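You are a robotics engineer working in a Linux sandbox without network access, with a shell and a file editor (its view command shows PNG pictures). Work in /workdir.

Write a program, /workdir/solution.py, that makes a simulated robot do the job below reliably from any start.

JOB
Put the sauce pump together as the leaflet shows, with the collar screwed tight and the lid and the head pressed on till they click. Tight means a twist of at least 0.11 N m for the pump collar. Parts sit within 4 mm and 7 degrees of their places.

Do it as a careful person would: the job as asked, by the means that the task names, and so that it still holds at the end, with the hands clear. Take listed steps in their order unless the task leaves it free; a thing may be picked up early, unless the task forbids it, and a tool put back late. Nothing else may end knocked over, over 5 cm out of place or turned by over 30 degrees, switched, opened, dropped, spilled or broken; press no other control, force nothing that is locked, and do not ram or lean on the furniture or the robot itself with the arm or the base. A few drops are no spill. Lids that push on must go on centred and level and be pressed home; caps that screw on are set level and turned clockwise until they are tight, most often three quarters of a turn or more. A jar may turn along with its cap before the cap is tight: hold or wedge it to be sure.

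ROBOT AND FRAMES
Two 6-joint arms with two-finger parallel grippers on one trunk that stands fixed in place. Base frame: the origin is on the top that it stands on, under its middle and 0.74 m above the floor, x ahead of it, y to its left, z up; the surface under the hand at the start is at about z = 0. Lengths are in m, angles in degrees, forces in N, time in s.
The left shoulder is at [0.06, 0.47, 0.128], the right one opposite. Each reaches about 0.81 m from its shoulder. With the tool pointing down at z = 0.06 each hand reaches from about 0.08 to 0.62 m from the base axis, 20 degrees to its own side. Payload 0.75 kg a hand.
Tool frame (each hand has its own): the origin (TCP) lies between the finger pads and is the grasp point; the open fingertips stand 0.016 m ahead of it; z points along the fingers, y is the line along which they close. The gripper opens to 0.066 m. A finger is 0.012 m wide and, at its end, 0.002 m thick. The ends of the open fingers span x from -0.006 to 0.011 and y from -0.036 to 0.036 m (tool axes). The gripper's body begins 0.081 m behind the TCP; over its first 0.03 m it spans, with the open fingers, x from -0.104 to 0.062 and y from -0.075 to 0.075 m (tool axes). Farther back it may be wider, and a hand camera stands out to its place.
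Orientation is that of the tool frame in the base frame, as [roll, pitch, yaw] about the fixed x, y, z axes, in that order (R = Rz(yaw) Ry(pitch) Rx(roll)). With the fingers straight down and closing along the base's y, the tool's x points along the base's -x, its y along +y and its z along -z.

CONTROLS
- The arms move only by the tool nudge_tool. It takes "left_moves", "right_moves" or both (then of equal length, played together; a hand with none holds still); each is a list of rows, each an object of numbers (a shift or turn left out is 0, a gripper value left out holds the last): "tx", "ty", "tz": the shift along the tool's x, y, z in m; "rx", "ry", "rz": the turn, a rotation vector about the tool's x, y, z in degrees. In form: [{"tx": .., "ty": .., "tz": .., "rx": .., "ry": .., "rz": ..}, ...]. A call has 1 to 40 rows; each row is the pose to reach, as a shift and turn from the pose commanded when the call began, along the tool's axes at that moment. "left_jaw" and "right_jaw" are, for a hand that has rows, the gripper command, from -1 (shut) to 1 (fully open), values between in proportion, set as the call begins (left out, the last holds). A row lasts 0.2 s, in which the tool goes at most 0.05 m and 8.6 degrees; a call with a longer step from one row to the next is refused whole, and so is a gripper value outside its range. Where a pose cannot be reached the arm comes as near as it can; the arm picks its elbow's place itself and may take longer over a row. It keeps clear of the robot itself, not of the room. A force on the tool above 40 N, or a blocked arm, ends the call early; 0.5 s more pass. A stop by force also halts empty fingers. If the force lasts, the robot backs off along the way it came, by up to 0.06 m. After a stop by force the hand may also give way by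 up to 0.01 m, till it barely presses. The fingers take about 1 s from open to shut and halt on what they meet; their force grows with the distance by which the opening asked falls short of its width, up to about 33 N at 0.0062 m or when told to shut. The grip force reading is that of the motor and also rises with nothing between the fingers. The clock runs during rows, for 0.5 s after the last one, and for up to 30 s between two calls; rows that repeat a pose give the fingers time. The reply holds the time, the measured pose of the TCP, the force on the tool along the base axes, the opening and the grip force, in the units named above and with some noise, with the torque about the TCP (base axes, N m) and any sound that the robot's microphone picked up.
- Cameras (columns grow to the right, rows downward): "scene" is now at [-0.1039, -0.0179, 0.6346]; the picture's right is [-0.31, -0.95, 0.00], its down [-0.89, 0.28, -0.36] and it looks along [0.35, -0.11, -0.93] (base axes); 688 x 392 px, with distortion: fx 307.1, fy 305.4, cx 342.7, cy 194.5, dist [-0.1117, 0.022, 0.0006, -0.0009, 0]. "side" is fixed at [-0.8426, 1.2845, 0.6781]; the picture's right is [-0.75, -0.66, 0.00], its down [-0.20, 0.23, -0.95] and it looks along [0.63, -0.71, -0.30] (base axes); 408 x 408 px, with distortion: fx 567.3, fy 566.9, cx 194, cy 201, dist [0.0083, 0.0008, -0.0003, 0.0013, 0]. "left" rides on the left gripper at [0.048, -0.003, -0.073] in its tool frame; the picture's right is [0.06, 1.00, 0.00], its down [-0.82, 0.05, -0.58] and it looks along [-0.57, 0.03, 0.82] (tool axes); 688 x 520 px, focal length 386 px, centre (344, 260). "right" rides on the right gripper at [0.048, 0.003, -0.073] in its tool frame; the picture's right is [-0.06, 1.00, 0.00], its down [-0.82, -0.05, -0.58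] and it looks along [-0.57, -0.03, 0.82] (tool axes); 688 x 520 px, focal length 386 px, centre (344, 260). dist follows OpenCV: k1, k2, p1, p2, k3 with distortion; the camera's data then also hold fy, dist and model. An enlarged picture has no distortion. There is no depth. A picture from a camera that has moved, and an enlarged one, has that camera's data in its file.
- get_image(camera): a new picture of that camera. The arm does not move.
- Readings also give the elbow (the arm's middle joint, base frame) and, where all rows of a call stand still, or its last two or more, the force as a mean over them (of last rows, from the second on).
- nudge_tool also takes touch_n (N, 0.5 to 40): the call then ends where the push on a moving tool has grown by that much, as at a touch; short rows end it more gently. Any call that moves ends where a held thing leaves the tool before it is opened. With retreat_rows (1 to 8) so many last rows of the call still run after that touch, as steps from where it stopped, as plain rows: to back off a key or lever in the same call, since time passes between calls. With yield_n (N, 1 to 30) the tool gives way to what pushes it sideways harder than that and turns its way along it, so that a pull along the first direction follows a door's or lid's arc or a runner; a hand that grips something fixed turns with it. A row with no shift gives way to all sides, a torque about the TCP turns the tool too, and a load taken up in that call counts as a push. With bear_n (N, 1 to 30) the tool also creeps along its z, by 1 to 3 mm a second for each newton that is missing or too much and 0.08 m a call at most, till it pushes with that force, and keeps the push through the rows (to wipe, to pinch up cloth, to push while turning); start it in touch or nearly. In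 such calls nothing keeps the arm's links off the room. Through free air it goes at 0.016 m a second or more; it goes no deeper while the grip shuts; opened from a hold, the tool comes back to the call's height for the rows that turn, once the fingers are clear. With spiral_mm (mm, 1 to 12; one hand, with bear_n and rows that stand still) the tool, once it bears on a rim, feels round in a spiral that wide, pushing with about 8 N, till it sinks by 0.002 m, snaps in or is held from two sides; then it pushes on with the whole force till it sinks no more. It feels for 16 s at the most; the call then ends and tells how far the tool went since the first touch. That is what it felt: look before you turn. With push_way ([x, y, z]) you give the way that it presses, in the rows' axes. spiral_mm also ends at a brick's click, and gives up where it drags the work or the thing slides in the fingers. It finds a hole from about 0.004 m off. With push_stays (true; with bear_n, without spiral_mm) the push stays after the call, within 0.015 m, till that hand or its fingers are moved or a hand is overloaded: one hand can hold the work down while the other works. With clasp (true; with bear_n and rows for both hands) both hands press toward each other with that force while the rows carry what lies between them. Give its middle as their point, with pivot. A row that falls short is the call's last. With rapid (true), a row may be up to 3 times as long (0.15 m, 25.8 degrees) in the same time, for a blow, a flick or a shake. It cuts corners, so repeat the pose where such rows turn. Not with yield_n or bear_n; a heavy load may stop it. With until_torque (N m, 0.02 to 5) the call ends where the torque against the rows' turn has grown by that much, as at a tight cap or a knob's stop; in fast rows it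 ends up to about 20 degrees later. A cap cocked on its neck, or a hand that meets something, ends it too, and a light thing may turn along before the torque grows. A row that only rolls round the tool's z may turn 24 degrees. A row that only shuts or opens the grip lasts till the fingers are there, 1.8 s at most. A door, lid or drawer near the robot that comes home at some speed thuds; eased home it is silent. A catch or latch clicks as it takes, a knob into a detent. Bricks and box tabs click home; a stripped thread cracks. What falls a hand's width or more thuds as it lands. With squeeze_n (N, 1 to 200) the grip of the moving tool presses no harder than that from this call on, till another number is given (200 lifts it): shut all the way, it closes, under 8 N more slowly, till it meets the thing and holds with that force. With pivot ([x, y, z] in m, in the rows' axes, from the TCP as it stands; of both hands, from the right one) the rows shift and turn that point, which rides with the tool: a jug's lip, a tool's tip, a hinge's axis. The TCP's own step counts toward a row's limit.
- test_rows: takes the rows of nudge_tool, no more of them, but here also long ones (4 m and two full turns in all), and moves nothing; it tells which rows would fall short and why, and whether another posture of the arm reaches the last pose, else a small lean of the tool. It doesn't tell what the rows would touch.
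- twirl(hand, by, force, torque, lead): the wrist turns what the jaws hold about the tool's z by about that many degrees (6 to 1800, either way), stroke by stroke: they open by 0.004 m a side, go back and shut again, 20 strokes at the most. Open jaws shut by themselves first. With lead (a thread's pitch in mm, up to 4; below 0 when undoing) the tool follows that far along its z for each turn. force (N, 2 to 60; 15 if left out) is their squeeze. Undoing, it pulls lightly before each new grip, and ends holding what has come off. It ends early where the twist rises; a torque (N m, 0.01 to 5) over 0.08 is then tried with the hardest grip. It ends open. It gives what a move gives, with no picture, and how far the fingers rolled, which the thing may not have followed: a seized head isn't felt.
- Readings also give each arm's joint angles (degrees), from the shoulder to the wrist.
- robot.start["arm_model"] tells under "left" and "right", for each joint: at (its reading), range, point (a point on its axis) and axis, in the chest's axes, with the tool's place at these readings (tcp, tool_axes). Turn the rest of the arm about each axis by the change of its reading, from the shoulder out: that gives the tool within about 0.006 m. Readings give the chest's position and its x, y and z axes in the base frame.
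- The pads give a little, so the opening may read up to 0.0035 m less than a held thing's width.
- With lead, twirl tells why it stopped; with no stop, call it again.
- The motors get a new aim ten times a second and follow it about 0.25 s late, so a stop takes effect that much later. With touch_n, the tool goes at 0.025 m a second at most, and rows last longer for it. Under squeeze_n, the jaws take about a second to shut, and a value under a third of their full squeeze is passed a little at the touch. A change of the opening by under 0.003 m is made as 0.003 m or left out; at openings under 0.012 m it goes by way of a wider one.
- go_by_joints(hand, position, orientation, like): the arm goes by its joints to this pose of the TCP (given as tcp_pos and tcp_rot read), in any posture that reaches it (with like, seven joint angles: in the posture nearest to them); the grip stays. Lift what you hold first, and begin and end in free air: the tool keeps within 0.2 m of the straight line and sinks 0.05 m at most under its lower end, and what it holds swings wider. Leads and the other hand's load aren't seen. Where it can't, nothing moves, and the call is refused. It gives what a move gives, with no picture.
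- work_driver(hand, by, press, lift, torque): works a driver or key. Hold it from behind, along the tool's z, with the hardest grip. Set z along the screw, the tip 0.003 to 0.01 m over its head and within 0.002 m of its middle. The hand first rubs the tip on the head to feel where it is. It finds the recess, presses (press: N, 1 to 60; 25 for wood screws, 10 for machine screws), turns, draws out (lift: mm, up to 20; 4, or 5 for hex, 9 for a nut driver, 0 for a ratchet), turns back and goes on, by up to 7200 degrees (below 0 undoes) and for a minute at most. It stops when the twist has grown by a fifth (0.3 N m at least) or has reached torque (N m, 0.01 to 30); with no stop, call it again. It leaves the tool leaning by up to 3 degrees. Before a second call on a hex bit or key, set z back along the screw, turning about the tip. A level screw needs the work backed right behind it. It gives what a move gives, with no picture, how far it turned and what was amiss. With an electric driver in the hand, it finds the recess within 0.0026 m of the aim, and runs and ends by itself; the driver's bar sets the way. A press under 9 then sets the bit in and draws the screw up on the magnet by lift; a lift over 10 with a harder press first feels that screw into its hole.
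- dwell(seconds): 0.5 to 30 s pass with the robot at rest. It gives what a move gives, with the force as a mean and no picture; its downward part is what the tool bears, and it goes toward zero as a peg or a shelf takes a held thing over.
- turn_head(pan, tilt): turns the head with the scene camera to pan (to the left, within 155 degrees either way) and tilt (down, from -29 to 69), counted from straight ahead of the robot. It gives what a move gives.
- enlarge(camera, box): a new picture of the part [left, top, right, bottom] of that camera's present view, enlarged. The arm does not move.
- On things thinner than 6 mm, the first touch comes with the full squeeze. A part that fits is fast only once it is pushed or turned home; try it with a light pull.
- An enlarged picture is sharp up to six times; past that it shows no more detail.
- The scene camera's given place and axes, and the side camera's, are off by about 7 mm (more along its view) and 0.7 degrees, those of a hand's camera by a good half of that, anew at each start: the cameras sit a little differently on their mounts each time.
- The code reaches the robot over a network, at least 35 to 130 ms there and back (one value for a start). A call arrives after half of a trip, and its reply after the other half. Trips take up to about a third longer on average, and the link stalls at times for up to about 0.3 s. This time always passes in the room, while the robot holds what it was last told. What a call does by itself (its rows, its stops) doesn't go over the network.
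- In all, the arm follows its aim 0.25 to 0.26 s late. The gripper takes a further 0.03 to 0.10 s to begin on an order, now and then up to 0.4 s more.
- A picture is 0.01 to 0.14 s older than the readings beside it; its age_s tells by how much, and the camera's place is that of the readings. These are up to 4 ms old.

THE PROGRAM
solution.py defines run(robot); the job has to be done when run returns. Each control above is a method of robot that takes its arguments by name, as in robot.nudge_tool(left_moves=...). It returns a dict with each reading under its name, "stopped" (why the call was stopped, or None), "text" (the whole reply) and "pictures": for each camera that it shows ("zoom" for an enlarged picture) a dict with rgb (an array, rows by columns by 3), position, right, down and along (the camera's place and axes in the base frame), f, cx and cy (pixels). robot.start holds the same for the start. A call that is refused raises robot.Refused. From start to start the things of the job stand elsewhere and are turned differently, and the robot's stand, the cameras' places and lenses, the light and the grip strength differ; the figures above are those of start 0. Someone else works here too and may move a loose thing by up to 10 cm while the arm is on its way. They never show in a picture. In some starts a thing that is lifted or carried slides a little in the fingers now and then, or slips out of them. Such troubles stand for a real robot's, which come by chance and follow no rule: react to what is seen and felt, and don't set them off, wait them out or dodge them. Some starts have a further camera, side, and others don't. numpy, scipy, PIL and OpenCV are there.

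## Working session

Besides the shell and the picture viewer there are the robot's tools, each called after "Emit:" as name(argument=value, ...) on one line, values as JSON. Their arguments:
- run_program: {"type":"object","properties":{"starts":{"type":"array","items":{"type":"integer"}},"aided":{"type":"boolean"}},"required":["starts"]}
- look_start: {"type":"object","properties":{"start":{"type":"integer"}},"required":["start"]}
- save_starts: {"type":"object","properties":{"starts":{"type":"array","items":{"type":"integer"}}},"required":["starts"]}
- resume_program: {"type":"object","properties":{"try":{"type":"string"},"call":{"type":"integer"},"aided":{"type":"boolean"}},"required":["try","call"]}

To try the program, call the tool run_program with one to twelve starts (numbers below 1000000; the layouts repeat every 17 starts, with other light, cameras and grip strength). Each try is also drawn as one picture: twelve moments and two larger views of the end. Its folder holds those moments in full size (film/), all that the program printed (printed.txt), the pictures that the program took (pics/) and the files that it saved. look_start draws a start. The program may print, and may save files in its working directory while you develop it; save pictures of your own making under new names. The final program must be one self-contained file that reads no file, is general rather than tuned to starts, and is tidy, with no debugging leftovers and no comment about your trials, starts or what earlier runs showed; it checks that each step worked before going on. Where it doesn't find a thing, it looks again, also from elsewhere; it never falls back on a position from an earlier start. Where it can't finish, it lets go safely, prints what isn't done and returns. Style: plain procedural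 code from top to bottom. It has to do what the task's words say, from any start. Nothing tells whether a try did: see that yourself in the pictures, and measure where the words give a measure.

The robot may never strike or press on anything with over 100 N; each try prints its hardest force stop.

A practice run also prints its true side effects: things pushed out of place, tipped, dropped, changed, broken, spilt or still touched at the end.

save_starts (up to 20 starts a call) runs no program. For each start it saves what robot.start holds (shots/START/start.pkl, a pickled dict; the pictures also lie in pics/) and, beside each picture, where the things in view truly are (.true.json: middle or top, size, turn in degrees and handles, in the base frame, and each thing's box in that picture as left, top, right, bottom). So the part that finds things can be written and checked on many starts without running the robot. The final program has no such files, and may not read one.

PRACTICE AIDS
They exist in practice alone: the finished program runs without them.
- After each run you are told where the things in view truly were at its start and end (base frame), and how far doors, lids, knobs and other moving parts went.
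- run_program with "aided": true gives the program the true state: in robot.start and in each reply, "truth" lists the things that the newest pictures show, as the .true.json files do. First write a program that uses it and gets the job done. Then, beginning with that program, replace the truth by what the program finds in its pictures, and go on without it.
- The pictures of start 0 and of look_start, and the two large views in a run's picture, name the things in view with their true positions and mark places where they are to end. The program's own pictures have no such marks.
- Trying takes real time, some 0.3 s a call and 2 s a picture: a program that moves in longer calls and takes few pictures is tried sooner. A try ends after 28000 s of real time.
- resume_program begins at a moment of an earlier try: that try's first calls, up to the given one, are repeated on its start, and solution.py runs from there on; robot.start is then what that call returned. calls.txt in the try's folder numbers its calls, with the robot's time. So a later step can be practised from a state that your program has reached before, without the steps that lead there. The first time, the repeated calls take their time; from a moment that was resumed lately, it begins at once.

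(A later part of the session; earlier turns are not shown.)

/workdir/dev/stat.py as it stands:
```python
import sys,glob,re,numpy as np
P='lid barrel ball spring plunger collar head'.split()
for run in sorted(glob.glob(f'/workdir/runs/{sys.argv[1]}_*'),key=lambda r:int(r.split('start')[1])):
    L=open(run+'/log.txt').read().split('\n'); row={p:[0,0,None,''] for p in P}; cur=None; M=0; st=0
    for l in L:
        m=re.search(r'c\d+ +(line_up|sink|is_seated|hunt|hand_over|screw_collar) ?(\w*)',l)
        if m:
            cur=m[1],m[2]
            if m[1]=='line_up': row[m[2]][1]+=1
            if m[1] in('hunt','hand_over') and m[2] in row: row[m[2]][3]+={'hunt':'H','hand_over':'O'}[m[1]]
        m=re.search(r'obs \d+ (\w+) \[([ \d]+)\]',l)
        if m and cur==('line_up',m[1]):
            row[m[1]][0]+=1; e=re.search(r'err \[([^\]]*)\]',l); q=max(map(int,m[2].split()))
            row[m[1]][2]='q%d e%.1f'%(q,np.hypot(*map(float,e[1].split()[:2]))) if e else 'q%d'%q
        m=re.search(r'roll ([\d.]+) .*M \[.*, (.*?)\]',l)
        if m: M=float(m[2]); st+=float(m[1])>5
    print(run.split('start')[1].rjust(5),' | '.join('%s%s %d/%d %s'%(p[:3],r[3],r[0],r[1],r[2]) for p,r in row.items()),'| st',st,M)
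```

Emit:
run_program(starts=[52,56,55,57], aided=true)

```text
start 52: the program ran to its end; ended at 963 s after 581 calls; force stops 0; side effects: none; picture: runs/024_start52/film.png
truly, at the start (base frame, m): sauce pot middle [0.205, -0.033, 0.059], turned 126.0 degrees; pump barrel middle [0.33, -0.182, 0.073], turned 55.0 degrees; valve ball middle [0.238, -0.274, 0.015], turned 43.0 degrees; pump spring middle [0.273, -0.284, 0.046], turned -174.0 degrees; pump plunger middle [0.196, -0.282, 0.058], turned -81.0 degrees; pot lid middle [0.316, 0.193, 0.028], turned 73.0 degrees; pump collar middle [0.133, 0.21, 0.026], turned 162.0 degrees; pump head middle [0.147, 0.126, 0.024], turned -111.0 degrees; label feeder middle [0.226, 0.64, 0.038], turned -90.0 degrees; sauce pump works board middle [0.239, -0.235, 0.017], turned -81.0 degrees; sauce pump cap board middle [0.255, 0.17, 0.009], turned -90.0 degrees
truly, at the end (base frame, m): sauce pot middle [0.205, -0.034, 0.059], turned 126.0 degrees; pump barrel middle [0.204, -0.034, 0.094], turned 82.0 degrees; pump spring middle [0.205, -0.034, 0.089], turned 148.0 degrees; pump plunger middle [0.204, -0.034, 0.176], turned 77.0 degrees; pot lid middle [0.205, -0.034, 0.124], turned 41.0 degrees; pump collar middle [0.205, -0.034, 0.148], turned -153.0 degrees; pump head middle [0.224, -0.019, 0.228], turned 127.0 degrees; sauce pump works board middle [0.239, -0.235, 0.017], turned -81.0 degrees; sauce pump cap board middle [0.255, 0.17, 0.009], turned -90.0 degrees; label feeder middle [0.226, 0.64, 0.038], turned -90.0 degrees
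The sauce pump is put together.
real 1270 s, setbacks 1

start 56: the program ran to its end; ended at 879 s after 548 calls; force stops 0; side effects: none; picture: runs/024_start56/film.png
truly, at the start (base frame, m): sauce pot middle [0.236, -0.03, 0.059], turned 33.0 degrees; pump barrel middle [0.374, -0.257, 0.073], turned -113.0 degrees; valve ball middle [0.23, -0.23, 0.015], turned -23.0 degrees; pump spring middle [0.2, -0.177, 0.046], turned 49.0 degrees; pump plunger middle [0.24, -0.27, 0.058], turned -90.0 degrees; pot lid middle [0.378, 0.196, 0.028], turned -175.0 degrees; pump collar middle [0.206, 0.21, 0.026], turned -117.0 degrees; pump head middle [0.235, 0.128, 0.024], turned -90.0 degrees; sauce pump cap board middle [0.305, 0.17, 0.009], turned -90.0 degrees; sauce pump works board middle [0.29, -0.23, 0.017], turned -90.0 degrees; sauce pump leaflet middle [0.547, -0.163, 0.133], turned -83.0 degrees
truly, at the end (base frame, m): sauce pot middle [0.236, -0.03, 0.059], turned 33.0 degrees; pump barrel middle [0.235, -0.03, 0.094], turned -86.0 degrees; valve ball middle [0.236, -0.03, 0.041], turned -55.0 degrees; pump spring middle [0.236, -0.03, 0.089], turned 61.0 degrees; pump plunger middle [0.236, -0.03, 0.176], turned 73.0 degrees; pot lid middle [0.236, -0.03, 0.124], turned -56.0 degrees; pump collar middle [0.236, -0.03, 0.148], turned -125.0 degrees; pump head middle [0.25, -0.051, 0.226], turned 33.0 degrees; sauce pump works board middle [0.289, -0.23, 0.017], turned -90.0 degrees; sauce pump cap board middle [0.304, 0.17, 0.009], turned -90.0 degrees; label feeder middle [0.276, 0.64, 0.038], turned -90.0 degrees; sauce pump leaflet middle [0.547, -0.163, 0.133], turned -83.0 degrees
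The sauce pump is put together.
real 1148 s, setbacks 1

start 55: the program ran to its end; ended at 1032 s after 624 calls; force stops 0; side effects: none; picture: runs/024_start55/film.png
truly, at the start (base frame, m): sauce pot middle [0.262, -0.002, 0.059], turned 104.0 degrees; pump barrel middle [0.275, -0.115, 0.032], turned 25.0 degrees; valve ball middle [0.172, -0.319, 0.015], turned 6.0 degrees; pump spring middle [0.369, -0.119, 0.01], turned 153.0 degrees; pump plunger middle [0.203, -0.303, 0.058], turned -85.0 degrees; pot lid middle [0.315, 0.17, 0.028], turned -90.0 degrees; pump collar middle [0.117, 0.206, 0.023], turned 130.0 degrees; pump head middle [0.185, 0.128, 0.024], turned -90.0 degrees; label feeder middle [0.226, 0.64, 0.038], turned -90.0 degrees; sauce pump works board middle [0.249, -0.258, 0.017], turned -85.0 degrees; sauce pump cap board middle [0.255, 0.17, 0.009], turned -90.0 degrees; sauce pump leaflet middle [0.501, -0.107, 0.133], turned -92.0 degrees
truly, at the end (base frame, m): sauce pot middle [0.262, -0.002, 0.059], turned 104.0 degrees; pump barrel middle [0.262, -0.001, 0.094], turned 8.0 degrees; pump plunger middle [0.263, -0.002, 0.176], turned 106.0 degrees; pot lid middle [0.262, -0.002, 0.124], turned -107.0 degrees; pump collar middle [0.262, -0.002, 0.148], turned -133.0 degrees; pump head middle [0.286, 0.005, 0.227], turned 106.0 degrees; sauce pump works board middle [0.249, -0.258, 0.017], turned -85.0 degrees; sauce pump cap board middle [0.255, 0.17, 0.009], turned -90.0 degrees; label feeder middle [0.226, 0.64, 0.038], turned -90.0 degrees; sauce pump leaflet middle [0.501, -0.107, 0.133], turned -92.0 degrees
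The sauce pump is put together.
real 1323 s, setbacks 4

start 57: the program ran to its end; ended at 880 s after 560 calls; force stops 0; side effects: none; picture: runs/024_start57/film.png
truly, at the start (base frame, m): sauce pot middle [0.219, -0.021, 0.059], turned -135.0 degrees; pump barrel middle [0.352, -0.196, 0.073], turned -164.0 degrees; valve ball middle [0.157, -0.317, 0.015], turned -111.0 degrees; pump spring middle [0.24, -0.316, 0.046], turned -35.0 degrees; pump plunger middle [0.204, -0.297, 0.058], turned -97.0 degrees; pot lid middle [0.293, 0.164, 0.028], turned -34.0 degrees; pump collar middle [0.161, 0.258, 0.024], turned 22.0 degrees; pump head middle [0.125, 0.143, 0.024], turned -108.0 degrees; label feeder middle [0.226, 0.64, 0.038], turned -90.0 degrees; sauce pump works board middle [0.259, -0.263, 0.017], turned -97.0 degrees; sauce pump cap board middle [0.255, 0.17, 0.009], turned -90.0 degrees; sauce pump leaflet middle [0.502, -0.03, 0.133], turned -90.0 degrees
truly, at the end (base frame, m): sauce pot middle [0.219, -0.021, 0.059], turned -135.0 degrees; pump barrel middle [0.219, -0.021, 0.094], turned 177.0 degrees; pump spring middle [0.218, -0.022, 0.089], turned -161.0 degrees; pump plunger middle [0.219, -0.021, 0.176], turned 83.0 degrees; pot lid middle [0.219, -0.021, 0.124], turned -63.0 degrees; pump collar middle [0.219, -0.021, 0.148], turned 125.0 degrees; pump head middle [0.202, -0.004, 0.228], turned -136.0 degrees; sauce pump works board middle [0.259, -0.263, 0.017], turned -97.0 degrees; sauce pump cap board middle [0.255, 0.17, 0.009], turned -90.0 degrees; label feeder middle [0.226, 0.64, 0.038], turned -90.0 degrees
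The sauce pump is put together.
real 1162 s, setbacks 2
```

```bash
cd /workdir && ls runs | tail -8 && grep "##\|make_room\|hunt\|truth" runs/024_start*/log.txt | cut -c1-220 | head -80
```

```text
023_start30
023_start35
023_start39
023_start43
024_start52
024_start55
024_start56
024_start57
runs/024_start52/log.txt: 207/ 248 c161  ## Setback: injected
runs/024_start52/log.txt: 211/ 257 c171   hunt ball
runs/024_start52/log.txt: 262/ 303 c185   make_room ball
runs/024_start55/log.txt: 119/ 134 c94        truth barrel [0.275, -0.115, 0.033] yaw 24.0 tilt 74
runs/024_start55/log.txt: 169/ 196 c130       truth barrel [0.262, -0.002, 0.115] yaw 62.0 tilt 1
runs/024_start55/log.txt: 171/ 197 c131       truth barrel [0.262, -0.002, 0.094] yaw 8.0 tilt 0
runs/024_start55/log.txt: 186/ 215 c146  ## Setback: injected
runs/024_start55/log.txt: 190/ 224 c156   hunt ball
runs/024_start55/log.txt: 204/ 238 c161   make_room ball
runs/024_start55/log.txt: 444/ 572 c299        truth barrel [0.262, -0.003, 0.094] yaw 8.0 tilt 0
runs/024_start55/log.txt: 455/ 601 c308       truth plunger [0.262, -0.002, 0.176] yaw 108.0 tilt 0
runs/024_start55/log.txt: 534/ 722 c362        truth plunger [0.262, -0.001, 0.177] yaw 107.0 tilt 3
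runs/024_start55/log.txt: 539/ 733 c366        truth barrel [0.262, -0.001, 0.094] yaw 9.0 tilt 0
runs/024_start55/log.txt: 539/ 733 c366        truth plunger [0.262, -0.001, 0.176] yaw 107.0 tilt 0
runs/024_start55/log.txt: 799/1011 c502  ## Setback: the head is not seen in the fingers
runs/024_start55/log.txt: 845/1094 c527  ## Setback: the head is not seen in the fingers
runs/024_start55/log.txt: 890/1162 c552  ## Setback: the head is not seen in the fingers
runs/024_start55/log.txt: 912/1183 c559       truth head [0.361, 0.37, 0.014] yaw -1.0 tilt 7
runs/024_start55/log.txt: 914/1185 c560       truth head [0.359, 0.366, 0.016] yaw -8.0 tilt 0
runs/024_start56/log.txt: 196/ 223 c149  ## Setback: injected
runs/024_start56/log.txt: 200/ 232 c159   hunt ball
runs/024_start56/log.txt: 208/ 239 c161   make_room ball
runs/024_start56/log.txt: 239/ 280 c178        truth plunger [0.344, -0.373, 0.05] yaw -108.0 tilt 0
runs/024_start56/log.txt: 556/ 749 c379        truth plunger [0.236, -0.032, 0.177] yaw 74.0 tilt 1
runs/024_start56/log.txt: 854/1119 c535        truth plunger [0.234, -0.029, 0.177] yaw 73.0 tilt 2
runs/024_start56/log.txt: 863/1133 c541       truth plunger [0.236, -0.03, 0.176] yaw 73.0 tilt 0
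runs/024_start56/log.txt: 863/1133 c541       truth head [0.25, -0.051, 0.226] yaw 33.0 tilt 3
runs/024_start57/log.txt: 113/ 127 c90  ## Setback: the right arm was stopped: stopped in row 7 (right hand): the held thing left the tool; the commanded pose is now the measured one
runs/024_start57/log.txt: 211/ 246 c169  ## Setback: injected
runs/024_start57/log.txt: 216/ 257 c180   hunt ball
runs/024_start57/log.txt: 221/ 261 c182   make_room ball
runs/024_start57/log.txt: 423/ 574 c292       truth barrel [0.218, -0.021, 0.094] yaw 178.0 tilt 0
runs/024_start57/log.txt: 864/1147 c553       truth head [0.202, -0.004, 0.228] yaw -136.0 tilt 2
```

```bash
cd /workdir && wc -l src/*.py && cat dev/x7.py && cat build.py && python3 dev/stat.py 024
```

```text
   23 src/00_head.py
  223 src/10_geometry.py
   85 src/20_arm.py
  266 src/30_vision.py
  189 src/40_find.py
  175 src/50_motion.py
   92 src/55_paths.py
  243 src/60_look.py
  167 src/70_grasp.py
  144 src/80_take.py
  220 src/85_insert.py
   95 src/90_run.py
 1922 total
_DONE=set()
_fetch7=fetch
def fetch(robot,name):
    if name=='ball' and name not in _DONE:
        _DONE.add(name); forget(name); raise Setback('injected')
    _fetch7(robot,name)
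import glob,sys
s=''.join(open(f).read() for f in sorted(glob.glob('/workdir/src/[0-9]*.py'))).rstrip()+'\n'
open('/workdir/dev/sol.py','w').write(s)
for a in sys.argv[1:]:
    if a!='final': s+='\n\n'+open(f'/workdir/dev/{a}.py').read()
if len(sys.argv)>1: open('/workdir/solution.py','w').write(s)
   52 lid 4/1 q77 e0.1 | bar 3/1 q90 e0.7 | balH 3/1 q81 e1.1 | spr 3/1 q59 e0.3 | plu 3/1 q75 e0.4 | col 3/1 q70 e1.6 | hea 4/1 q72 | st 9 0.39
   55 lid 3/1 q71 e0.4 | bar 3/1 q88 e1.1 | balH 2/1 q72 e0.1 | spr 3/1 q54 e0.6 | plu 3/1 q72 e0.7 | col 3/1 q73 e0.4 | hea 10/4 q79 | st 8 0.44
   56 lid 3/1 q83 e0.8 | bar 3/1 q82 e1.0 | balH 3/1 q78 e0.6 | spr 3/1 q56 e0.4 | plu 3/1 q70 e0.8 | col 3/1 q74 e1.1 | hea 3/1 q72 | st 9 0.39
   57 lid 3/1 q78 e0.3 | bar 3/1 q91 e0.4 | balH 3/1 q93 e0.4 | spr 5/1 q72 e0.8 | plu 3/1 q72 e0.6 | col 3/1 q82 e0.2 | hea 3/1 q87 | st 8 0.46
```

```bash
cd /workdir && dev/lg 024_start55 470 600 | cut -c1-230 | head -120
```

```text
c477 read_label
c479 drive left n1 push 0 want [46.1 -296.3 -99.7] short [-0.6 -3.1 6.9] F [-6.9, 7.5, -1.8] w 56.2 q [-44. 23. 70. -31. 89. 50.]
c480 obs 74 pot [70] pot [70] | pot [-0. 0.3 0. ] 0.0 | left [0.9 0.3 -0.6] 0.5 err [8. -3.7 -0. ]
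c481 drive left n1 push 0 want [-45.7 291. 103.7] short [-0.9 -0.2 -2.2] F [6.0, -4.3, 4.1] w 56.2 q [-25. -22. 100. 0. 100. 0.]
c482 drive right n1 push 0 want [41.4 292.8 -109.6] short [-2. 0.4 6.7] F [-7.0, -8.7, -2.3] w 65.9 q [44. 22. 72. 31. 88. -52.]
c483 obs 75 pot [71] pot [71] | pot [-0.1 -0.4 0. ] 0.0 | right [0.6 -2.6 -0.9] 0.4 err [7.9 -4.1 -0. ]
c484 drive right n1 push 0 want [-46.1 -288.6 112.3] short [-2.8 -1.8 -6.3] F [5.1, 3.5, 3.5] w 65.9 q [25. -22. 100. 0. 100. 0.]
c484 LABEL 76 15 true 14.0
c484 fetch head
c485 drive left n1 push 0 want [-89. -248.6 -222.3] short [1.6 -1.3 3.9] F [-1.0, 2.0, 2.7] w 56.2 q [-84. 17. 104. 29. 73. 55.]
c486 obs 77 head [71] pot [69] | head [-0.3 -1.7 0.6] 1.4 | left [-0.6 0. 0.8] 1.1 | pot [0.4 0.2 0. ] 0.0 
c487 drive left n1 push 0 want [-5.5 -8.1 -4.6] short [-0. 0.8 0.7] F [0.6, 7.9, 1.6] w 56.2 q [-90. 25. 99. 38. 84. 46.]
c488 obs 78 head [68] pot [69] | head [0. 0.4 -0.4] 0.8 | left [0.1 -0.1 0.2] 0.3 | pot [0.3 -0. 0. ] 0.0 
c488 close_on left head 545
c490 settle left [4.9 5.8 -6.3] 1.6 -> [-0.2 0.8 -0.4] 0.4 in 1
c491 settle left [22.2 14.1 -25.3] 0.4 -> [-0.3 1.4 -1.3] 0.5 in 1
c492 obs 79 head [67 75] pot [70 77] | head [-0.4 -0.3 0.9] 1.2 | left [-0.7 1.1 0.7] 0.4 | pot [0. -0. 0.] 0.0 
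c493 settle left [0.1 0.2 -1.5] 1.3 -> [0.2 0. -0.9] 1.2 in 1
c494 lift head
c495 settle left [0. 0. 45.7] 0.0 -> [-0.7 -1.6 1.4] 0.4 in 1
c496 obs 80 head [70] pot [74] | head [0.3 -1.2 0.6] 0.9 | left [0.6 -0.9 0.3] 0.2 | pot [-0.5 0.6 0. ] 0.0 
c496 insert head
c498 drive left n2 push 0 want [55.7 -123.3 198.4] short [-1.2 0.2 4.2] F [-9.2, 9.4, -4.2] w 35.5 q [-49. 26. 56. -46. 94. -99.]
c499 drive right n1 push 0 want [-26.6 259. 38.7] short [-3.1 3.3 7.5] F [-4.8, -5.1, -4.8] w 65.9 q [53. -10. 88. 20. 69. -33.]
c499 line_up head (left,scene,right)
c502 obs 81 head [20 19 30] pot [60 76 74] | head [-4.6 -1.1 -7.3] 1.9 | left [-2.1 0.2 -3.6] 1.1 | right [0.5 -0.7 0.7] 0.2 | pot [-0.6 -0.5 0. ] 0.0 
c502 ## Setback: the head is not seen in the fingers
c502 recover
c503 lift head
c504 settle left [0. 0. 6.1] 0.0 -> [-0. 0.4 -0.8] 0.4 in 1
c504 install head
c504 survey
c505 drive right n1 push 0 want [21.7 -255.7 -38.7] short [-1.4 -2.4 -4.1] F [6.1, 2.8, 4.0] w 65.9 q [25. -22. 100. 0. 100. 0.]
c506 drive left n1 push 0 want [10.2 361.6 17. ] short [1.3 -1.2 -5.1] F [4.8, -4.4, 3.3] w 35.5 q [-25. -22. 100. 0. 100. 0.]
c515 read_label
c517 drive left n1 push 0 want [46.5 -295.7 -101.6] short [0.8 -1.9 7. ] F [-8.5, 8.6, -2.3] w 35.5 q [-44. 23. 70. -31. 89. 51.]
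c518 obs 82 pot [74] pot [74] | pot [0.1 0.4 0. ] 0.0 | left [1. -0.3 -0.9] 0.3 err [7.7 -3.4 -0. ]
c519 drive left n1 push 0 want [-45.4 292.9 104.5] short [1.5 1.2 -3. ] F [6.1, -3.7, 4.7] w 35.5 q [-25. -22. 100. 0. 100. 0.]
c520 drive right n1 push 0 want [42. 290.3 -108.2] short [-1.5 2.7 9.6] F [-7.8, -7.7, -1.5] w 65.9 q [44. 23. 72. 31. 88. -52.]
c521 obs 83 pot [74] pot [74] | pot [-0.1 -0.4 0. ] 0.0 | right [-0.1 -1.4 -1.2] 0.3 err [7.7 -3.8 -0. ]
c522 drive right n1 push 0 want [-44.9 -287.7 115.5] short [-0.3 -1.6 -1.6] F [5.4, 3.0, 4.4] w 65.9 q [25. -22. 100. 0. 100. 0.]
c522 LABEL 84 15 true 14.0
c522 insert head
c523 drive left n1 push 0 want [-5.8 -360. -15.6] short [-4.7 -2.8 11.2] F [-7.1, 9.0, -4.3] w 35.5 q [-50. 28. 51. -44. 97. -100.]
c524 drive right n1 push 0 want [-23.9 255.3 42.1] short [-3.5 3.2 5.2] F [-3.4, -4.9, -3.4] w 65.9 q [52. -10. 89. 20. 69. -33.]
c524 line_up head (left,scene,right)
c527 obs 85 head [18 20 29] pot [47 77 75] | head [-2.6 -0.2 -3.9] 3.5 | left [-2.1 -0.3 -1.9] 1.0 | right [0.9 0. 1.8] 0.7 | pot [-0.4 -0. 0. ] 0.0 
c527 ## Setback: the head is not seen in the fingers
c527 recover
c528 lift head
c529 settle left [0. 0. 9.2] 0.0 -> [-2.2 2.7 0.5] 0.4 in 1
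c529 install head
c529 survey
c530 drive right n1 push 0 want [19.7 -255.1 -41.2] short [-1.2 -3.2 -1.1] F [6.0, 3.2, 5.4] w 65.9 q [25. -22. 100. 0. 100. 0.]
c531 drive left n1 push 0 want [3.3 362.6 17. ] short [3.6 0.6 -4. ] F [4.4, -4.6, 4.0] w 35.5 q [-25. -22. 100. 0. 100. 0.]
c540 read_label
c542 drive left n1 push 0 want [48.8 -294.1 -100.6] short [3.3 -1.6 6.6] F [-9.0, 8.5, -2.8] w 35.5 q [-44. 23. 69. -31. 89. 51.]
c543 obs 86 pot [76] pot [76] | pot [0.1 0.5 0. ] 0.0 | left [0.9 -0.3 -0.7] 0.3 err [7.6 -3.3 -0. ]
c544 drive left n1 push 0 want [-42.8 293.5 103.8] short [-2.9 -0.3 -2.3] F [5.9, -3.8, 4.1] w 35.3 q [-25. -22. 100. 0. 100. 0.]
c545 drive right n1 push 0 want [43. 289.5 -105.2] short [-1.6 4.3 8.9] F [-6.9, -7.2, -2.3] w 65.9 q [44. 23. 72. 31. 88. -52.]
c546 obs 87 pot [74] pot [74] | pot [0.1 -0.7 0. ] 0.0 | right [-0.5 -1.3 -1.1] 0.3 err [7.7 -4. -0. ]
c547 drive right n1 push 0 want [-44.6 -286. 114.7] short [-2.4 -1.9 -1.7] F [5.7, 1.8, 3.7] w 65.9 q [25. -22. 100. 0. 100. 0.]
c547 LABEL 88 15 true 14.0
c547 insert head
c548 drive left n1 push 0 want [-9.4 -362.8 -13.8] short [-2.4 -1. 7.4] F [-8.1, 11.4, -5.8] w 35.3 q [-51. 27. 51. -40. 96. -100.]
c549 drive right n1 push 0 want [-25.7 255.3 41.5] short [-0.8 2.4 4.7] F [-4.3, -6.3, -4.3] w 65.9 q [52. -10. 89. 20. 69. -33.]
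c549 line_up head (left,scene,right)
c552 obs 89 head [19 19 28] pot [82 76 74] | head [0.9 3.2 -4.2] 3.8 | left [-0.9 0.8 -2.7] 0.5 | right [0.5 -1. 0.6] 0.1 | pot [-0.5 0.1 0. ] 0.0 
c552 ## Setback: the head is not seen in the fingers
c552 recover
c553 lift head
c554 settle left [0. 0. 5.6] 0.0 -> [0.5 -0.4 -3.3] 0.3 in 1
c554 clear_away
c554 set_down head
c555 drive left n2 push 0 want [90.7 391.4 -202.8] short [1.3 1.8 -0.2] F [8.3, -5.0, -2.7] w 34.8 q [-22. 20. 101. 14. 93. 23.]
c556 obs 90 head [21] pot [0] | head [1.5 -1.7 -0.2] 0.8 
c558 settle left [0. 3.6 -45.1] 1.0 -> [-2.4 -2.6 -0.4] 1.4 in 2
c559 truth head [0.361, 0.37, 0.014] yaw -1.0 tilt 7
c560 truth head [0.359, 0.366, 0.016] yaw -8.0 tilt 0
c561 drive right n1 push 0 want [22.5 -254.8 -40.9] short [-1.9 -4.8 -2.2] F [5.1, 2.5, 3.6] w 65.9 q [25. -22. 100. 0. 100. 0.]
c562 drive left n1 push 0 want [-100.1 -1.3 232.6] short [-0.7 1.7 -5.7] F [5.6, -1.8, 4.3] w 43.1 q [-25. -22. 100. 0. 100. 0.]
c562 install head
c562 survey
c571 find head True 0.67 [365. 363.6 15.8] lean 1 true [0.359, 0.366, 0.016] 0
c571 read_label
c573 drive left n1 push 0 want [44.8 -293.3 -102. ] short [-2.2 -2.3 6. ] F [-8.0, 8.9, -2.7] w 43.1 q [-44. 23. 69. -31. 89. 50.]
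c574 obs 91 pot [72] pot [72] | pot [-0. 0.2 0. ] 0.0 | left [0.5 -0.8 -0.3] 0.4 err [7.3 -3.6 -0. ]
c575 drive left n1 push 0 want [-48.2 293.5 102.7] short [3.3 -0.8 -1.9] F [5.2, -3.9, 3.9] w 43.1 q [-25. -22. 100. 0. 100. 0.]
c576 drive right n1 push 0 want [42.4 288.4 -106.5] short [-2.1 5.3 9.3] F [-7.6, -6.9, -1.3] w 65.9 q [44. 23. 72. 31. 88. -52.]
c577 obs 92 pot [73] pot [73] | pot [0.1 -0.4 0. ] 0.0 | right [-0.6 -1.2 -0.9] 0.2 err [7.4 -4. -0. ]
c578 drive right n1 push 0 want [-45. -285.3 115. ] short [-2.6 -2.7 -4.2] F [5.4, 3.7, 4.9] w 65.9 q [25. -22. 100. 0. 100. 0.]
c578 LABEL 93 15 true 14.0
c578 fetch head
c579 drive left n1 push 0 want [102.8 33.4 -221.9] short [0.3 -1.9 3.7] F [1.5, -0.8, 3.7] w 43.1 q [-6. 8. 112. -11. 70. -37.]
c580 obs 94 head [75] pot [0] | head [-0.3 0.4 -0.1] 0.7 | left [0.7 -0.5 0.6] 0.1 
c580 close_on left head 1159
c582 settle left [-2.5 -2.7 -4.5] 0.7 -> [-0.3 0. -0.7] 0.8 in 1
c583 settle left [-7.1 -5.8 -35.6] 0.8 -> [0.6 -0.3 0.8] 0.7 in 1
c584 obs 95 head [74 66] pot [0 0] | head [-0.2 -0.2 0.4] 1.2 | left [-0.6 -0.4 0.6] 0.2 
c588 settle left [1.2 0. 0.2] 1.1 -> [-0.3 0.2 0.9] 1.6 in 4
c589 lift head
c590 settle left [0. 0. 55.1] 0.0 -> [1.5 -0.8 2.6] 0.5 in 1
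c591 obs 96 head [76] pot [0] | head [-0.4 -0.3 1. ] 0.8 
c591 insert head
c593 drive left n2 push 0 want [-102.3 -392.5 198.2] short [1. 0.4 3.2] F [-5.2, 13.4, -7.9] w 34.8 q [-70. 26. 44. 9. 98. 143.]
c594 drive right n1 push 0 want [-24.7 255.5 39.8] short [-3.5 2. 5.5] F [-3.0, -6.2, -4.3] w 65.9 q [52. -10. 89. 20. 69. -33.]
c594 line_up head (left,scene,right)
c597 obs 97 head [78 63 72] pot [81 74 71] | head [-0.3 -0.8 0.4] 0.3 | left [-0.2 -0.7 0.5] 0.5 | right [-0.6 0. 1.8] 0.2 | pot [-0.3 0.5 0. ] 0.0 
c599 settle left [1.1 2.1 -10.6] 0.3 -> [0.8 0.3 1. ] 0.6 in 2
```

```bash
cd /workdir && cat src/00_head.py src/10_geometry.py src/20_arm.py
```

```text
"""Puts the sauce pump together: lid, barrel, ball, spring, plunger, collar, head.

Every thing has a shape model whose edges are fitted to the pictures. The fitted poses give the grasps,
the obstacles for the arms and the corrections with which a held part is lined up with its place.
Lengths are in metres and angles in radians, except in tables marked mm or degrees.
"""
import cv2
import numpy as np
from numpy.linalg import inv, norm
from scipy.sparse.csgraph import dijkstra
from scipy.spatial.distance import cdist
from scipy.spatial.transform import Rotation

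MM = 0.001
DEG = np.pi / 180
UP = np.array([0.0, 0.0, 1.0])
RNG = np.random.default_rng(0)


class Setback(Exception):
    """A step did not work out and has to be begun again."""


# ---------------------------------------------------------------- poses

FRAMES = {'coil': (None, np.eye(4))}  # name -> (name of the parent or None, pose in the parent)


def pose(place=(0, 0, 0), axes=np.eye(3)):
    place, axes = np.asarray(place, float), np.asarray(axes, float)
    T = np.zeros(np.broadcast_shapes(place.shape[:-1], axes.shape[:-2]) + (4, 4))
    T[..., :3, :3], T[..., :3, 3], T[..., 3, 3] = axes, place, 1
    return T


def spin(axis, angle):
    """Rotations about the x (0), y (1) or z (2) axis."""
    R = np.zeros(np.shape(angle) + (3, 3))
    i, j = (axis + 1) % 3, (axis + 2) % 3
    R[..., axis, axis] = 1
    R[..., i, i] = R[..., j, j] = np.cos(angle)
    R[..., j, i], R[..., i, j] = np.sin(angle), -np.sin(angle)
    return R


def apply(T, points):
    points = np.asarray(points, float)
    return points @ np.swapaxes(T[..., :3, :3], -1, -2) + (T[..., None, :3, 3] if points.ndim > 1 else T[..., :3, 3])


def unit(v):
    return v / (norm(v, axis=-1, keepdims=True) + 1e-12)


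def shifted(T, twist):
    return pose(T[:3, 3] + twist[:3], Rotation.from_rotvec(twist[3:]).as_matrix() @ T[:3, :3])


def twist_between(A, B):
    return np.r_[B[:3, 3] - A[:3, 3], Rotation.from_matrix(B[:3, :3] @ A[:3, :3].T).as_rotvec()]


def lean(T):
    return np.arccos(np.clip(T[2, 2], -1, 1))


def grid(*axes):
    return [a.ravel() for a in np.meshgrid(*axes, indexing='ij')]


def world(name):
    return np.eye(4) if name is None else world(FRAMES[name][0]) @ FRAMES[name][1]


def put(name, T, parent=None):
    FRAMES[name] = parent, inv(world(parent)) @ T


def ancestry(name):
    return [] if name is None else [name] + ancestry(FRAMES[name][0])


# ---------------------------------------------------------------- shapes

def turned(*profile, at=(0, 0, 0)):
    """A solid of revolution from its outline in (radius, height), in mm."""
    return np.array(at) * MM, np.array(profile) * MM


def cup(outer, inner, height, at):
    return turned((0, 0), (outer, 0), (outer, height), (inner, height), (inner, 0.5), (0, 0.5), at=at)


def peg(radius, height, at):
    return turned((0, 0), (radius, 0), (radius, height - 1), (radius - 1, height), (0, height), at=at)


SOLIDS = {
    'pot': [turned((0, 0), (62.1, 0), (62.1, 12), (48, 18), (48, 118), (45, 118), (45, 18.6), (0, 18.6))],
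    'lid': [turned((15, 14), (49, 14), (49, 0), (52.5, 0), (52.5, 18.2), (20, 18.2), (20, 40), (16.8, 40),
                   (15.3, 38), (15, 14))],
    'barrel': [turned((0, 0), (12, 0), (14.6, 3), (14.6, 115.7), (19.5, 115.7), (19.5, 118.6), (14.5, 118.6),
                      (14.5, 130.3), (12.2, 130.3), (11, 128.8), (11, 5), (0, 5))],
    'ball': [turned(*[(6.5 * np.sin(a), -6.5 * np.cos(a)) for a in np.linspace(0, np.pi, 7)])],
    'spring': [turned((0, 0), (10.2, 0), (10.2, 75), (0, 75))],
    'plunger': [turned((0, 0), (8.8, 0), (10.5, 1.5), (10.5, 24.7), (8.8, 26.2), (6, 26.2), (6, 98.6), (4.6, 100),
                       (0, 100))],
    'collar': [turned((6.75, 32), (20.5, 32), (20.5, 0), (24.8, 0), (24.8, 34), (22.8, 36), (6.75, 36), (6.75, 32))],
    'head': [turned((0, 14), (6.5, 14), (6.5, 0), (10.8, 0), (10.8, 15.8), (19, 15.8), (19, 28), (15, 31), (0, 31))],
    'works board': [cup(19.5, 15.5, 25.8, (60, 40.3, 8)), peg(7, 26.5, (60, -40, 8)), cup(8.5, 5.5, 3, (-50, 40, 8)),
                    cup(15.7, 12.5, 18.8, (-50, -40.3, 8))],
    'cap board': [peg(5.3, 10, (-45, -42, 8))],
    'pole': [turned((0, -20), (57, -20), (57, 25), (28, 60), (24, 520), (0, 520))],
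    'left base': [turned((0, 0), (112, 0), (112, 25), (75, 40), (75, 150), (0, 150))],
    'right base': [turned((0, 0), (112, 0), (112, 25), (75, 40), (75, 150), (0, 150))],
}
BOXES = {  # lowest and highest corner
    'works board': np.array([(-110, -80, 0), (110, 80, 8)]) * MM,
    'cap board': np.array([(-125, -80, 0), (125, 80, 8)]) * MM,
    'leaflet': np.array([(0, -210, 0), (2, 210, 297)]) * MM,
}
BOARDS = ('works board', 'cap board')
FIXED = ('pole', 'left base', 'right base')
SHAPES = list({**SOLIDS, **BOXES})
SPOUT = np.c_[np.interp(np.arange(11), [0, 8, 10], [21, 57.6, 63.9]), np.zeros(11),
              np.interp(np.arange(11), [0, 8, 10], [21.9, 20.9, 9])] * MM
SPOUT_RADIUS = 4.4 * MM
COIL = np.linspace(-5.5, 5.5, 11 * 14)
HELIX = np.c_[9.45 * np.cos(2 * np.pi * COIL), 9.45 * np.sin(2 * np.pi * COIL),
              np.interp(COIL, [-5.5, -4.5, 4.5, 5.5], [1.1, 2.6, 72.4, 73.9])] * MM


def skin(name):
    """Points that cover the outside of a thing."""
    if name in BOXES:
        return np.c_[tuple(grid(*[np.linspace(a, b, 2 + int((b - a) / 0.04)) for a, b in BOXES[name].T]))]
    points = [SPOUT] if name == 'head' else []
    at, profile = SOLIDS[name][0]
    for a, b in zip(profile, profile[1:]):
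        for r, z in np.linspace(a, b, 2 + int(norm(b - a) / 0.02)) if b[1] > a[1] else ():
            angle = np.linspace(0, 2 * np.pi, 6 + int(r / 0.004), endpoint=False)
            points.append(np.c_[r * np.cos(angle), r * np.sin(angle), np.full(len(angle), z)])
    return np.vstack(points)


SKIN = {name: skin(name) for name in SHAPES}
MIDDLE = {name: (SKIN[name].min(0) + SKIN[name].max(0)) / 2 for name in SHAPES}
SIZE = {name: norm(SKIN[name] - MIDDLE[name], axis=1).max() for name in SHAPES}


def present(skip=()):
    return [name for name in SHAPES if name in FRAMES and name not in skip]


def middle_of(name):
    return apply(world(name), MIDDLE[name])


def family(name):
    """The things that a frame carries, with itself if it is a thing."""
    return [other for other in present() if name in ancestry(other)]


def solid_distance(profile, P):
    """Signed distance of points from a solid of revolution."""
    a, d = profile[:-1], np.diff(profile, axis=0)
    r, z = np.hypot(P[:, :1], P[:, 1:2]) - a[:, 0], P[:, 2:] - a[:, 1]
    t = np.clip((r * d[:, 0] + z * d[:, 1]) / (d * d).sum(1), 0, 1)
    crossed = ((z >= 0) != (z >= d[:, 1])) & (r < z * d[:, 0] / (d[:, 1] + 1e-12))
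    return np.hypot(r - t * d[:, 0], z - t * d[:, 1]).min(1) * (1 - 2 * (crossed.sum(1) % 2))


def thing_distance(name, P):
    """Signed distance of points from a thing, both in its own frame; the slab of a board is left out."""
    distance = np.full(len(P), 1.0)
    for at, profile in SOLIDS.get(name, ()):
        distance = np.minimum(distance, solid_distance(profile, P - at))
    if name == 'head':
        distance = np.minimum(distance, cdist(P, SPOUT).min(1) - SPOUT_RADIUS)
    return box_distance(BOXES[name], P) if name == 'leaflet' else distance


def box_distance(box, P):
    out = np.maximum(box[0] - P, P - box[1])
    return norm(out.clip(0), axis=-1) + out.max(-1).clip(None, 0)


def floor_distance(P):
    """Distance of points from the table and the boards on it."""
    distance = P[..., 2]
    for name in set(BOARDS) & set(FRAMES):
        distance = np.minimum(distance, box_distance(BOXES[name], apply(inv(world(name)), P)))
    return distance


def solid_hides(profile, P, eye):
    (r0, z0), (r1, z1) = profile[:-1].T, profile[1:].T
    flat, d = np.abs(z1 - z0) < 1e-6, eye - P
    with np.errstate(all='ignore'):
        t = (z0 - P[:, 2:]) / d[:, 2:]
        r = np.hypot(P[:, :1] + t * d[:, :1], P[:, 1:2] + t * d[:, 1:2])
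        hit = flat & (t > 1e-4) & (t < 1) & ((r - r0) * (r - r1) < 0)
        slope = (r1 - r0) / (z1 - z0)
        m, n = r0 + slope * (P[:, 2:] - z0), slope * d[:, 2:]
        a, b, c = ((u[:, :2] * v[:, :2]).sum(1, keepdims=True) - w for u, v, w in
                   ((d, d, n * n), (P, d, m * n), (P, P, m * m)))
        for sign in (1, -1):
            t = (sign * np.sqrt(b * b - a * c) - b) / a
            z = P[:, 2:] + t * d[:, 2:]
            hit |= ~flat & (t > 1e-4) & (t < 1) & ((z - z0) * (z - z1) < 0)
    return hit.any(1)


def box_hides(box, P, eye):
    t = (box[:, None] - P) / (eye - P + 1e-12)
    return t.min(0).max(1).clip(0) < t.max(0).min(1).clip(None, 1)


def line_distance(centres, P, eye):
    """Distance of each centre (last axis) from the lines between the points and the eye."""
    d, c = P - eye, centres - eye
    length2, dot = (d * d).sum(-1)[..., None], d @ np.swapaxes(c, -1, -2)
    t = np.clip(dot / length2, 0, 1)
    return np.sqrt(np.abs((c * c).sum(-1)[..., None, :] - 2 * t * dot + t * t * length2))


def hidden(P, eye, skip=(), arms=None):
    """Which points a thing or an arm hides from the eye; by default the arms are taken as they are now."""
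    out = np.zeros(len(P), bool)
    for name in present(skip):
        T = world(name)
        near = ~out & (line_distance(apply(T, MIDDLE[name][None]), P, eye)[:, 0] < SIZE[name] + 0.005)
        if near.any():
            local, source = apply(inv(T), P[near]), apply(inv(T), eye)
            hits = [solid_hides(profile, local - at, source - at) for at, profile in SOLIDS.get(name, ())]
            if name in BOXES:
                hits.append(box_hides(BOXES[name], local, source))
            if name == 'head':
                hits.append((line_distance(SPOUT, local, source) < SPOUT_RADIUS).any(1))
            out[near] = np.any(hits, 0)
    for centres, radii in arms or [arm_now(hand) for hand in ARMS if hand not in skip]:
        radii = np.where(norm(centres - eye, axis=1) < radii + 0.012, 0, radii + 0.0015)
        out[~out] = (line_distance(centres, P[~out], eye) < radii).any(1)
    return out


# ---------------------------------------------------------------- arm model

SIDE = {'left': 1, 'right': -1}
OTHER = {'left': 'right', 'right': 'left'}
LOWEST = np.array([-150, -60, 29, -168, 20, -168]) * DEG
HIGHEST = np.array([150, 66, 165, 168, 122, 168]) * DEG
FULL_WIDTH = 0.066
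ARMS = {}  # hand -> joints, opening, and what is known of the errors of its readings


def finger_spheres():
    """Spheres that fill a finger, which widens from its tip, and the ridge along its outer side."""
    rows = []
    for z in (13.5, 9.5, 5, 0, -5.5, -12, -19, -27, -36, -48, -66):
        back, radius = min(15.7 - z, 70), max(2.3, 4.1 - 0.2 * z)
        rows += [(x, radius, z, radius) for x in np.linspace(radius - 1.5 - 0.22 * back, 9.5 + 0.25 * back - radius, 3)]
    rows += [(-0.3 * back, 1 + 0.36 * back, 15.7 - back, 1 + 0.09 * back) for back in (20, 26, 33, 41, 50, 60, 70)]
    return np.array(rows) * MM


FINGER = finger_spheres()
PALM = np.array([(x, y, -91, 22) for x in (-12, 12) for y in (-58, -29, 0, 29, 58)] +
                [(-80, 0, -116, 32), (-45, 0, -115, 20), (51, 0, -76, 15), (0, 0, -125, 36), (0, 0, -162, 36)]) * MM
FINGER_COUNT = 2 * len(FINGER)


def shoulder_of(hand):
    return [0.06, 0.47 * SIDE[hand], 0.128] + ARMS[hand]['errors'][6:9]


def links(hand, q):
    """The bend of the upper arm, the elbow, the wrist and the pose of the tool."""
    upper = spin(2, q[..., 0]) @ spin(1, q[..., 1])
    lower = upper @ spin(1, q[..., 2])
    axes = lower @ spin(2, q[..., 3]) @ spin(1, q[..., 4]) @ spin(2, q[..., 5])
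    bend = shoulder_of(hand) + 0.3 * upper[..., 2]
    elbow = bend + 0.06 * upper[..., 0]
    wrist = elbow + 0.3 * lower[..., 2]
    return bend, elbow, wrist, pose(wrist + 0.2 * axes[..., 2], axes)


def forward(hand, q):
    return links(hand, np.asarray(q))[3]


def inverse(hand, T):
    """The joints for poses of the tool, with the elbow up and the wrist unflipped; past their range if out of reach."""
    d = T[..., :3, 3] - 0.2 * T[..., :3, 2] - shoulder_of(hand)
    span, upper = norm(d, axis=-1), np.hypot(0.06, 0.3)
    waist, slope = np.arctan2(d[..., 1], d[..., 0]), np.arccos(d[..., 2] / span)
    shoulder = slope - np.arccos(np.clip((upper ** 2 + span ** 2 - 0.09) / (2 * upper * span), -1, 1)) - np.arctan2(0.06, 0.3)
    forearm = slope + np.arccos(np.clip((0.09 + span ** 2 - upper ** 2) / (0.6 * span), -1, 1))
    M = np.swapaxes(spin(2, waist) @ spin(1, forearm), -1, -2) @ T[..., :3, :3]
    return np.stack([waist, shoulder, forearm - shoulder, np.arctan2(M[..., 1, 2], M[..., 0, 2]),
                     np.arccos(M[..., 2, 2].clip(-1, 1)), np.arctan2(M[..., 2, 1], -M[..., 2, 0])], -1)


def jacobian(hand, q):
    T = forward(hand, q)
    return np.array([twist_between(T, forward(hand, q + 1e-6 * e)) for e in np.eye(6)]).T / 1e-6


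def joint_margin(q):
    return np.minimum(q - LOWEST, HIGHEST - q).min(-1)


def hand_spheres(width):
    finger = FINGER + [0, width / 2, 0, 0]
    return np.vstack([finger, finger * [1, -1, 1, 1], PALM])


def arm_spheres(hand, q, width, tool=None):
    """Centres and radii of spheres that fill the fingers, the palm and the links, in that order."""
    bend, elbow, wrist, T = links(hand, q)
    own = hand_spheres(width)
    forearm = [elbow + t * (wrist - elbow) for t in np.linspace(0, 1, 7)]
    upper = [bend + t * (shoulder_of(hand) - bend) for t in (0, 0.2, 0.4)]
    centres = np.concatenate([apply(T if tool is None else tool, own[:, :3]), np.stack(forearm + upper, -2)], -2)
    return centres, np.r_[own[:, 3], np.full(7, 0.045), np.full(3, 0.03)]


def arm_now(hand):
    return arm_spheres(hand, ARMS[hand]['q'], ARMS[hand]['width'], world(hand))
```

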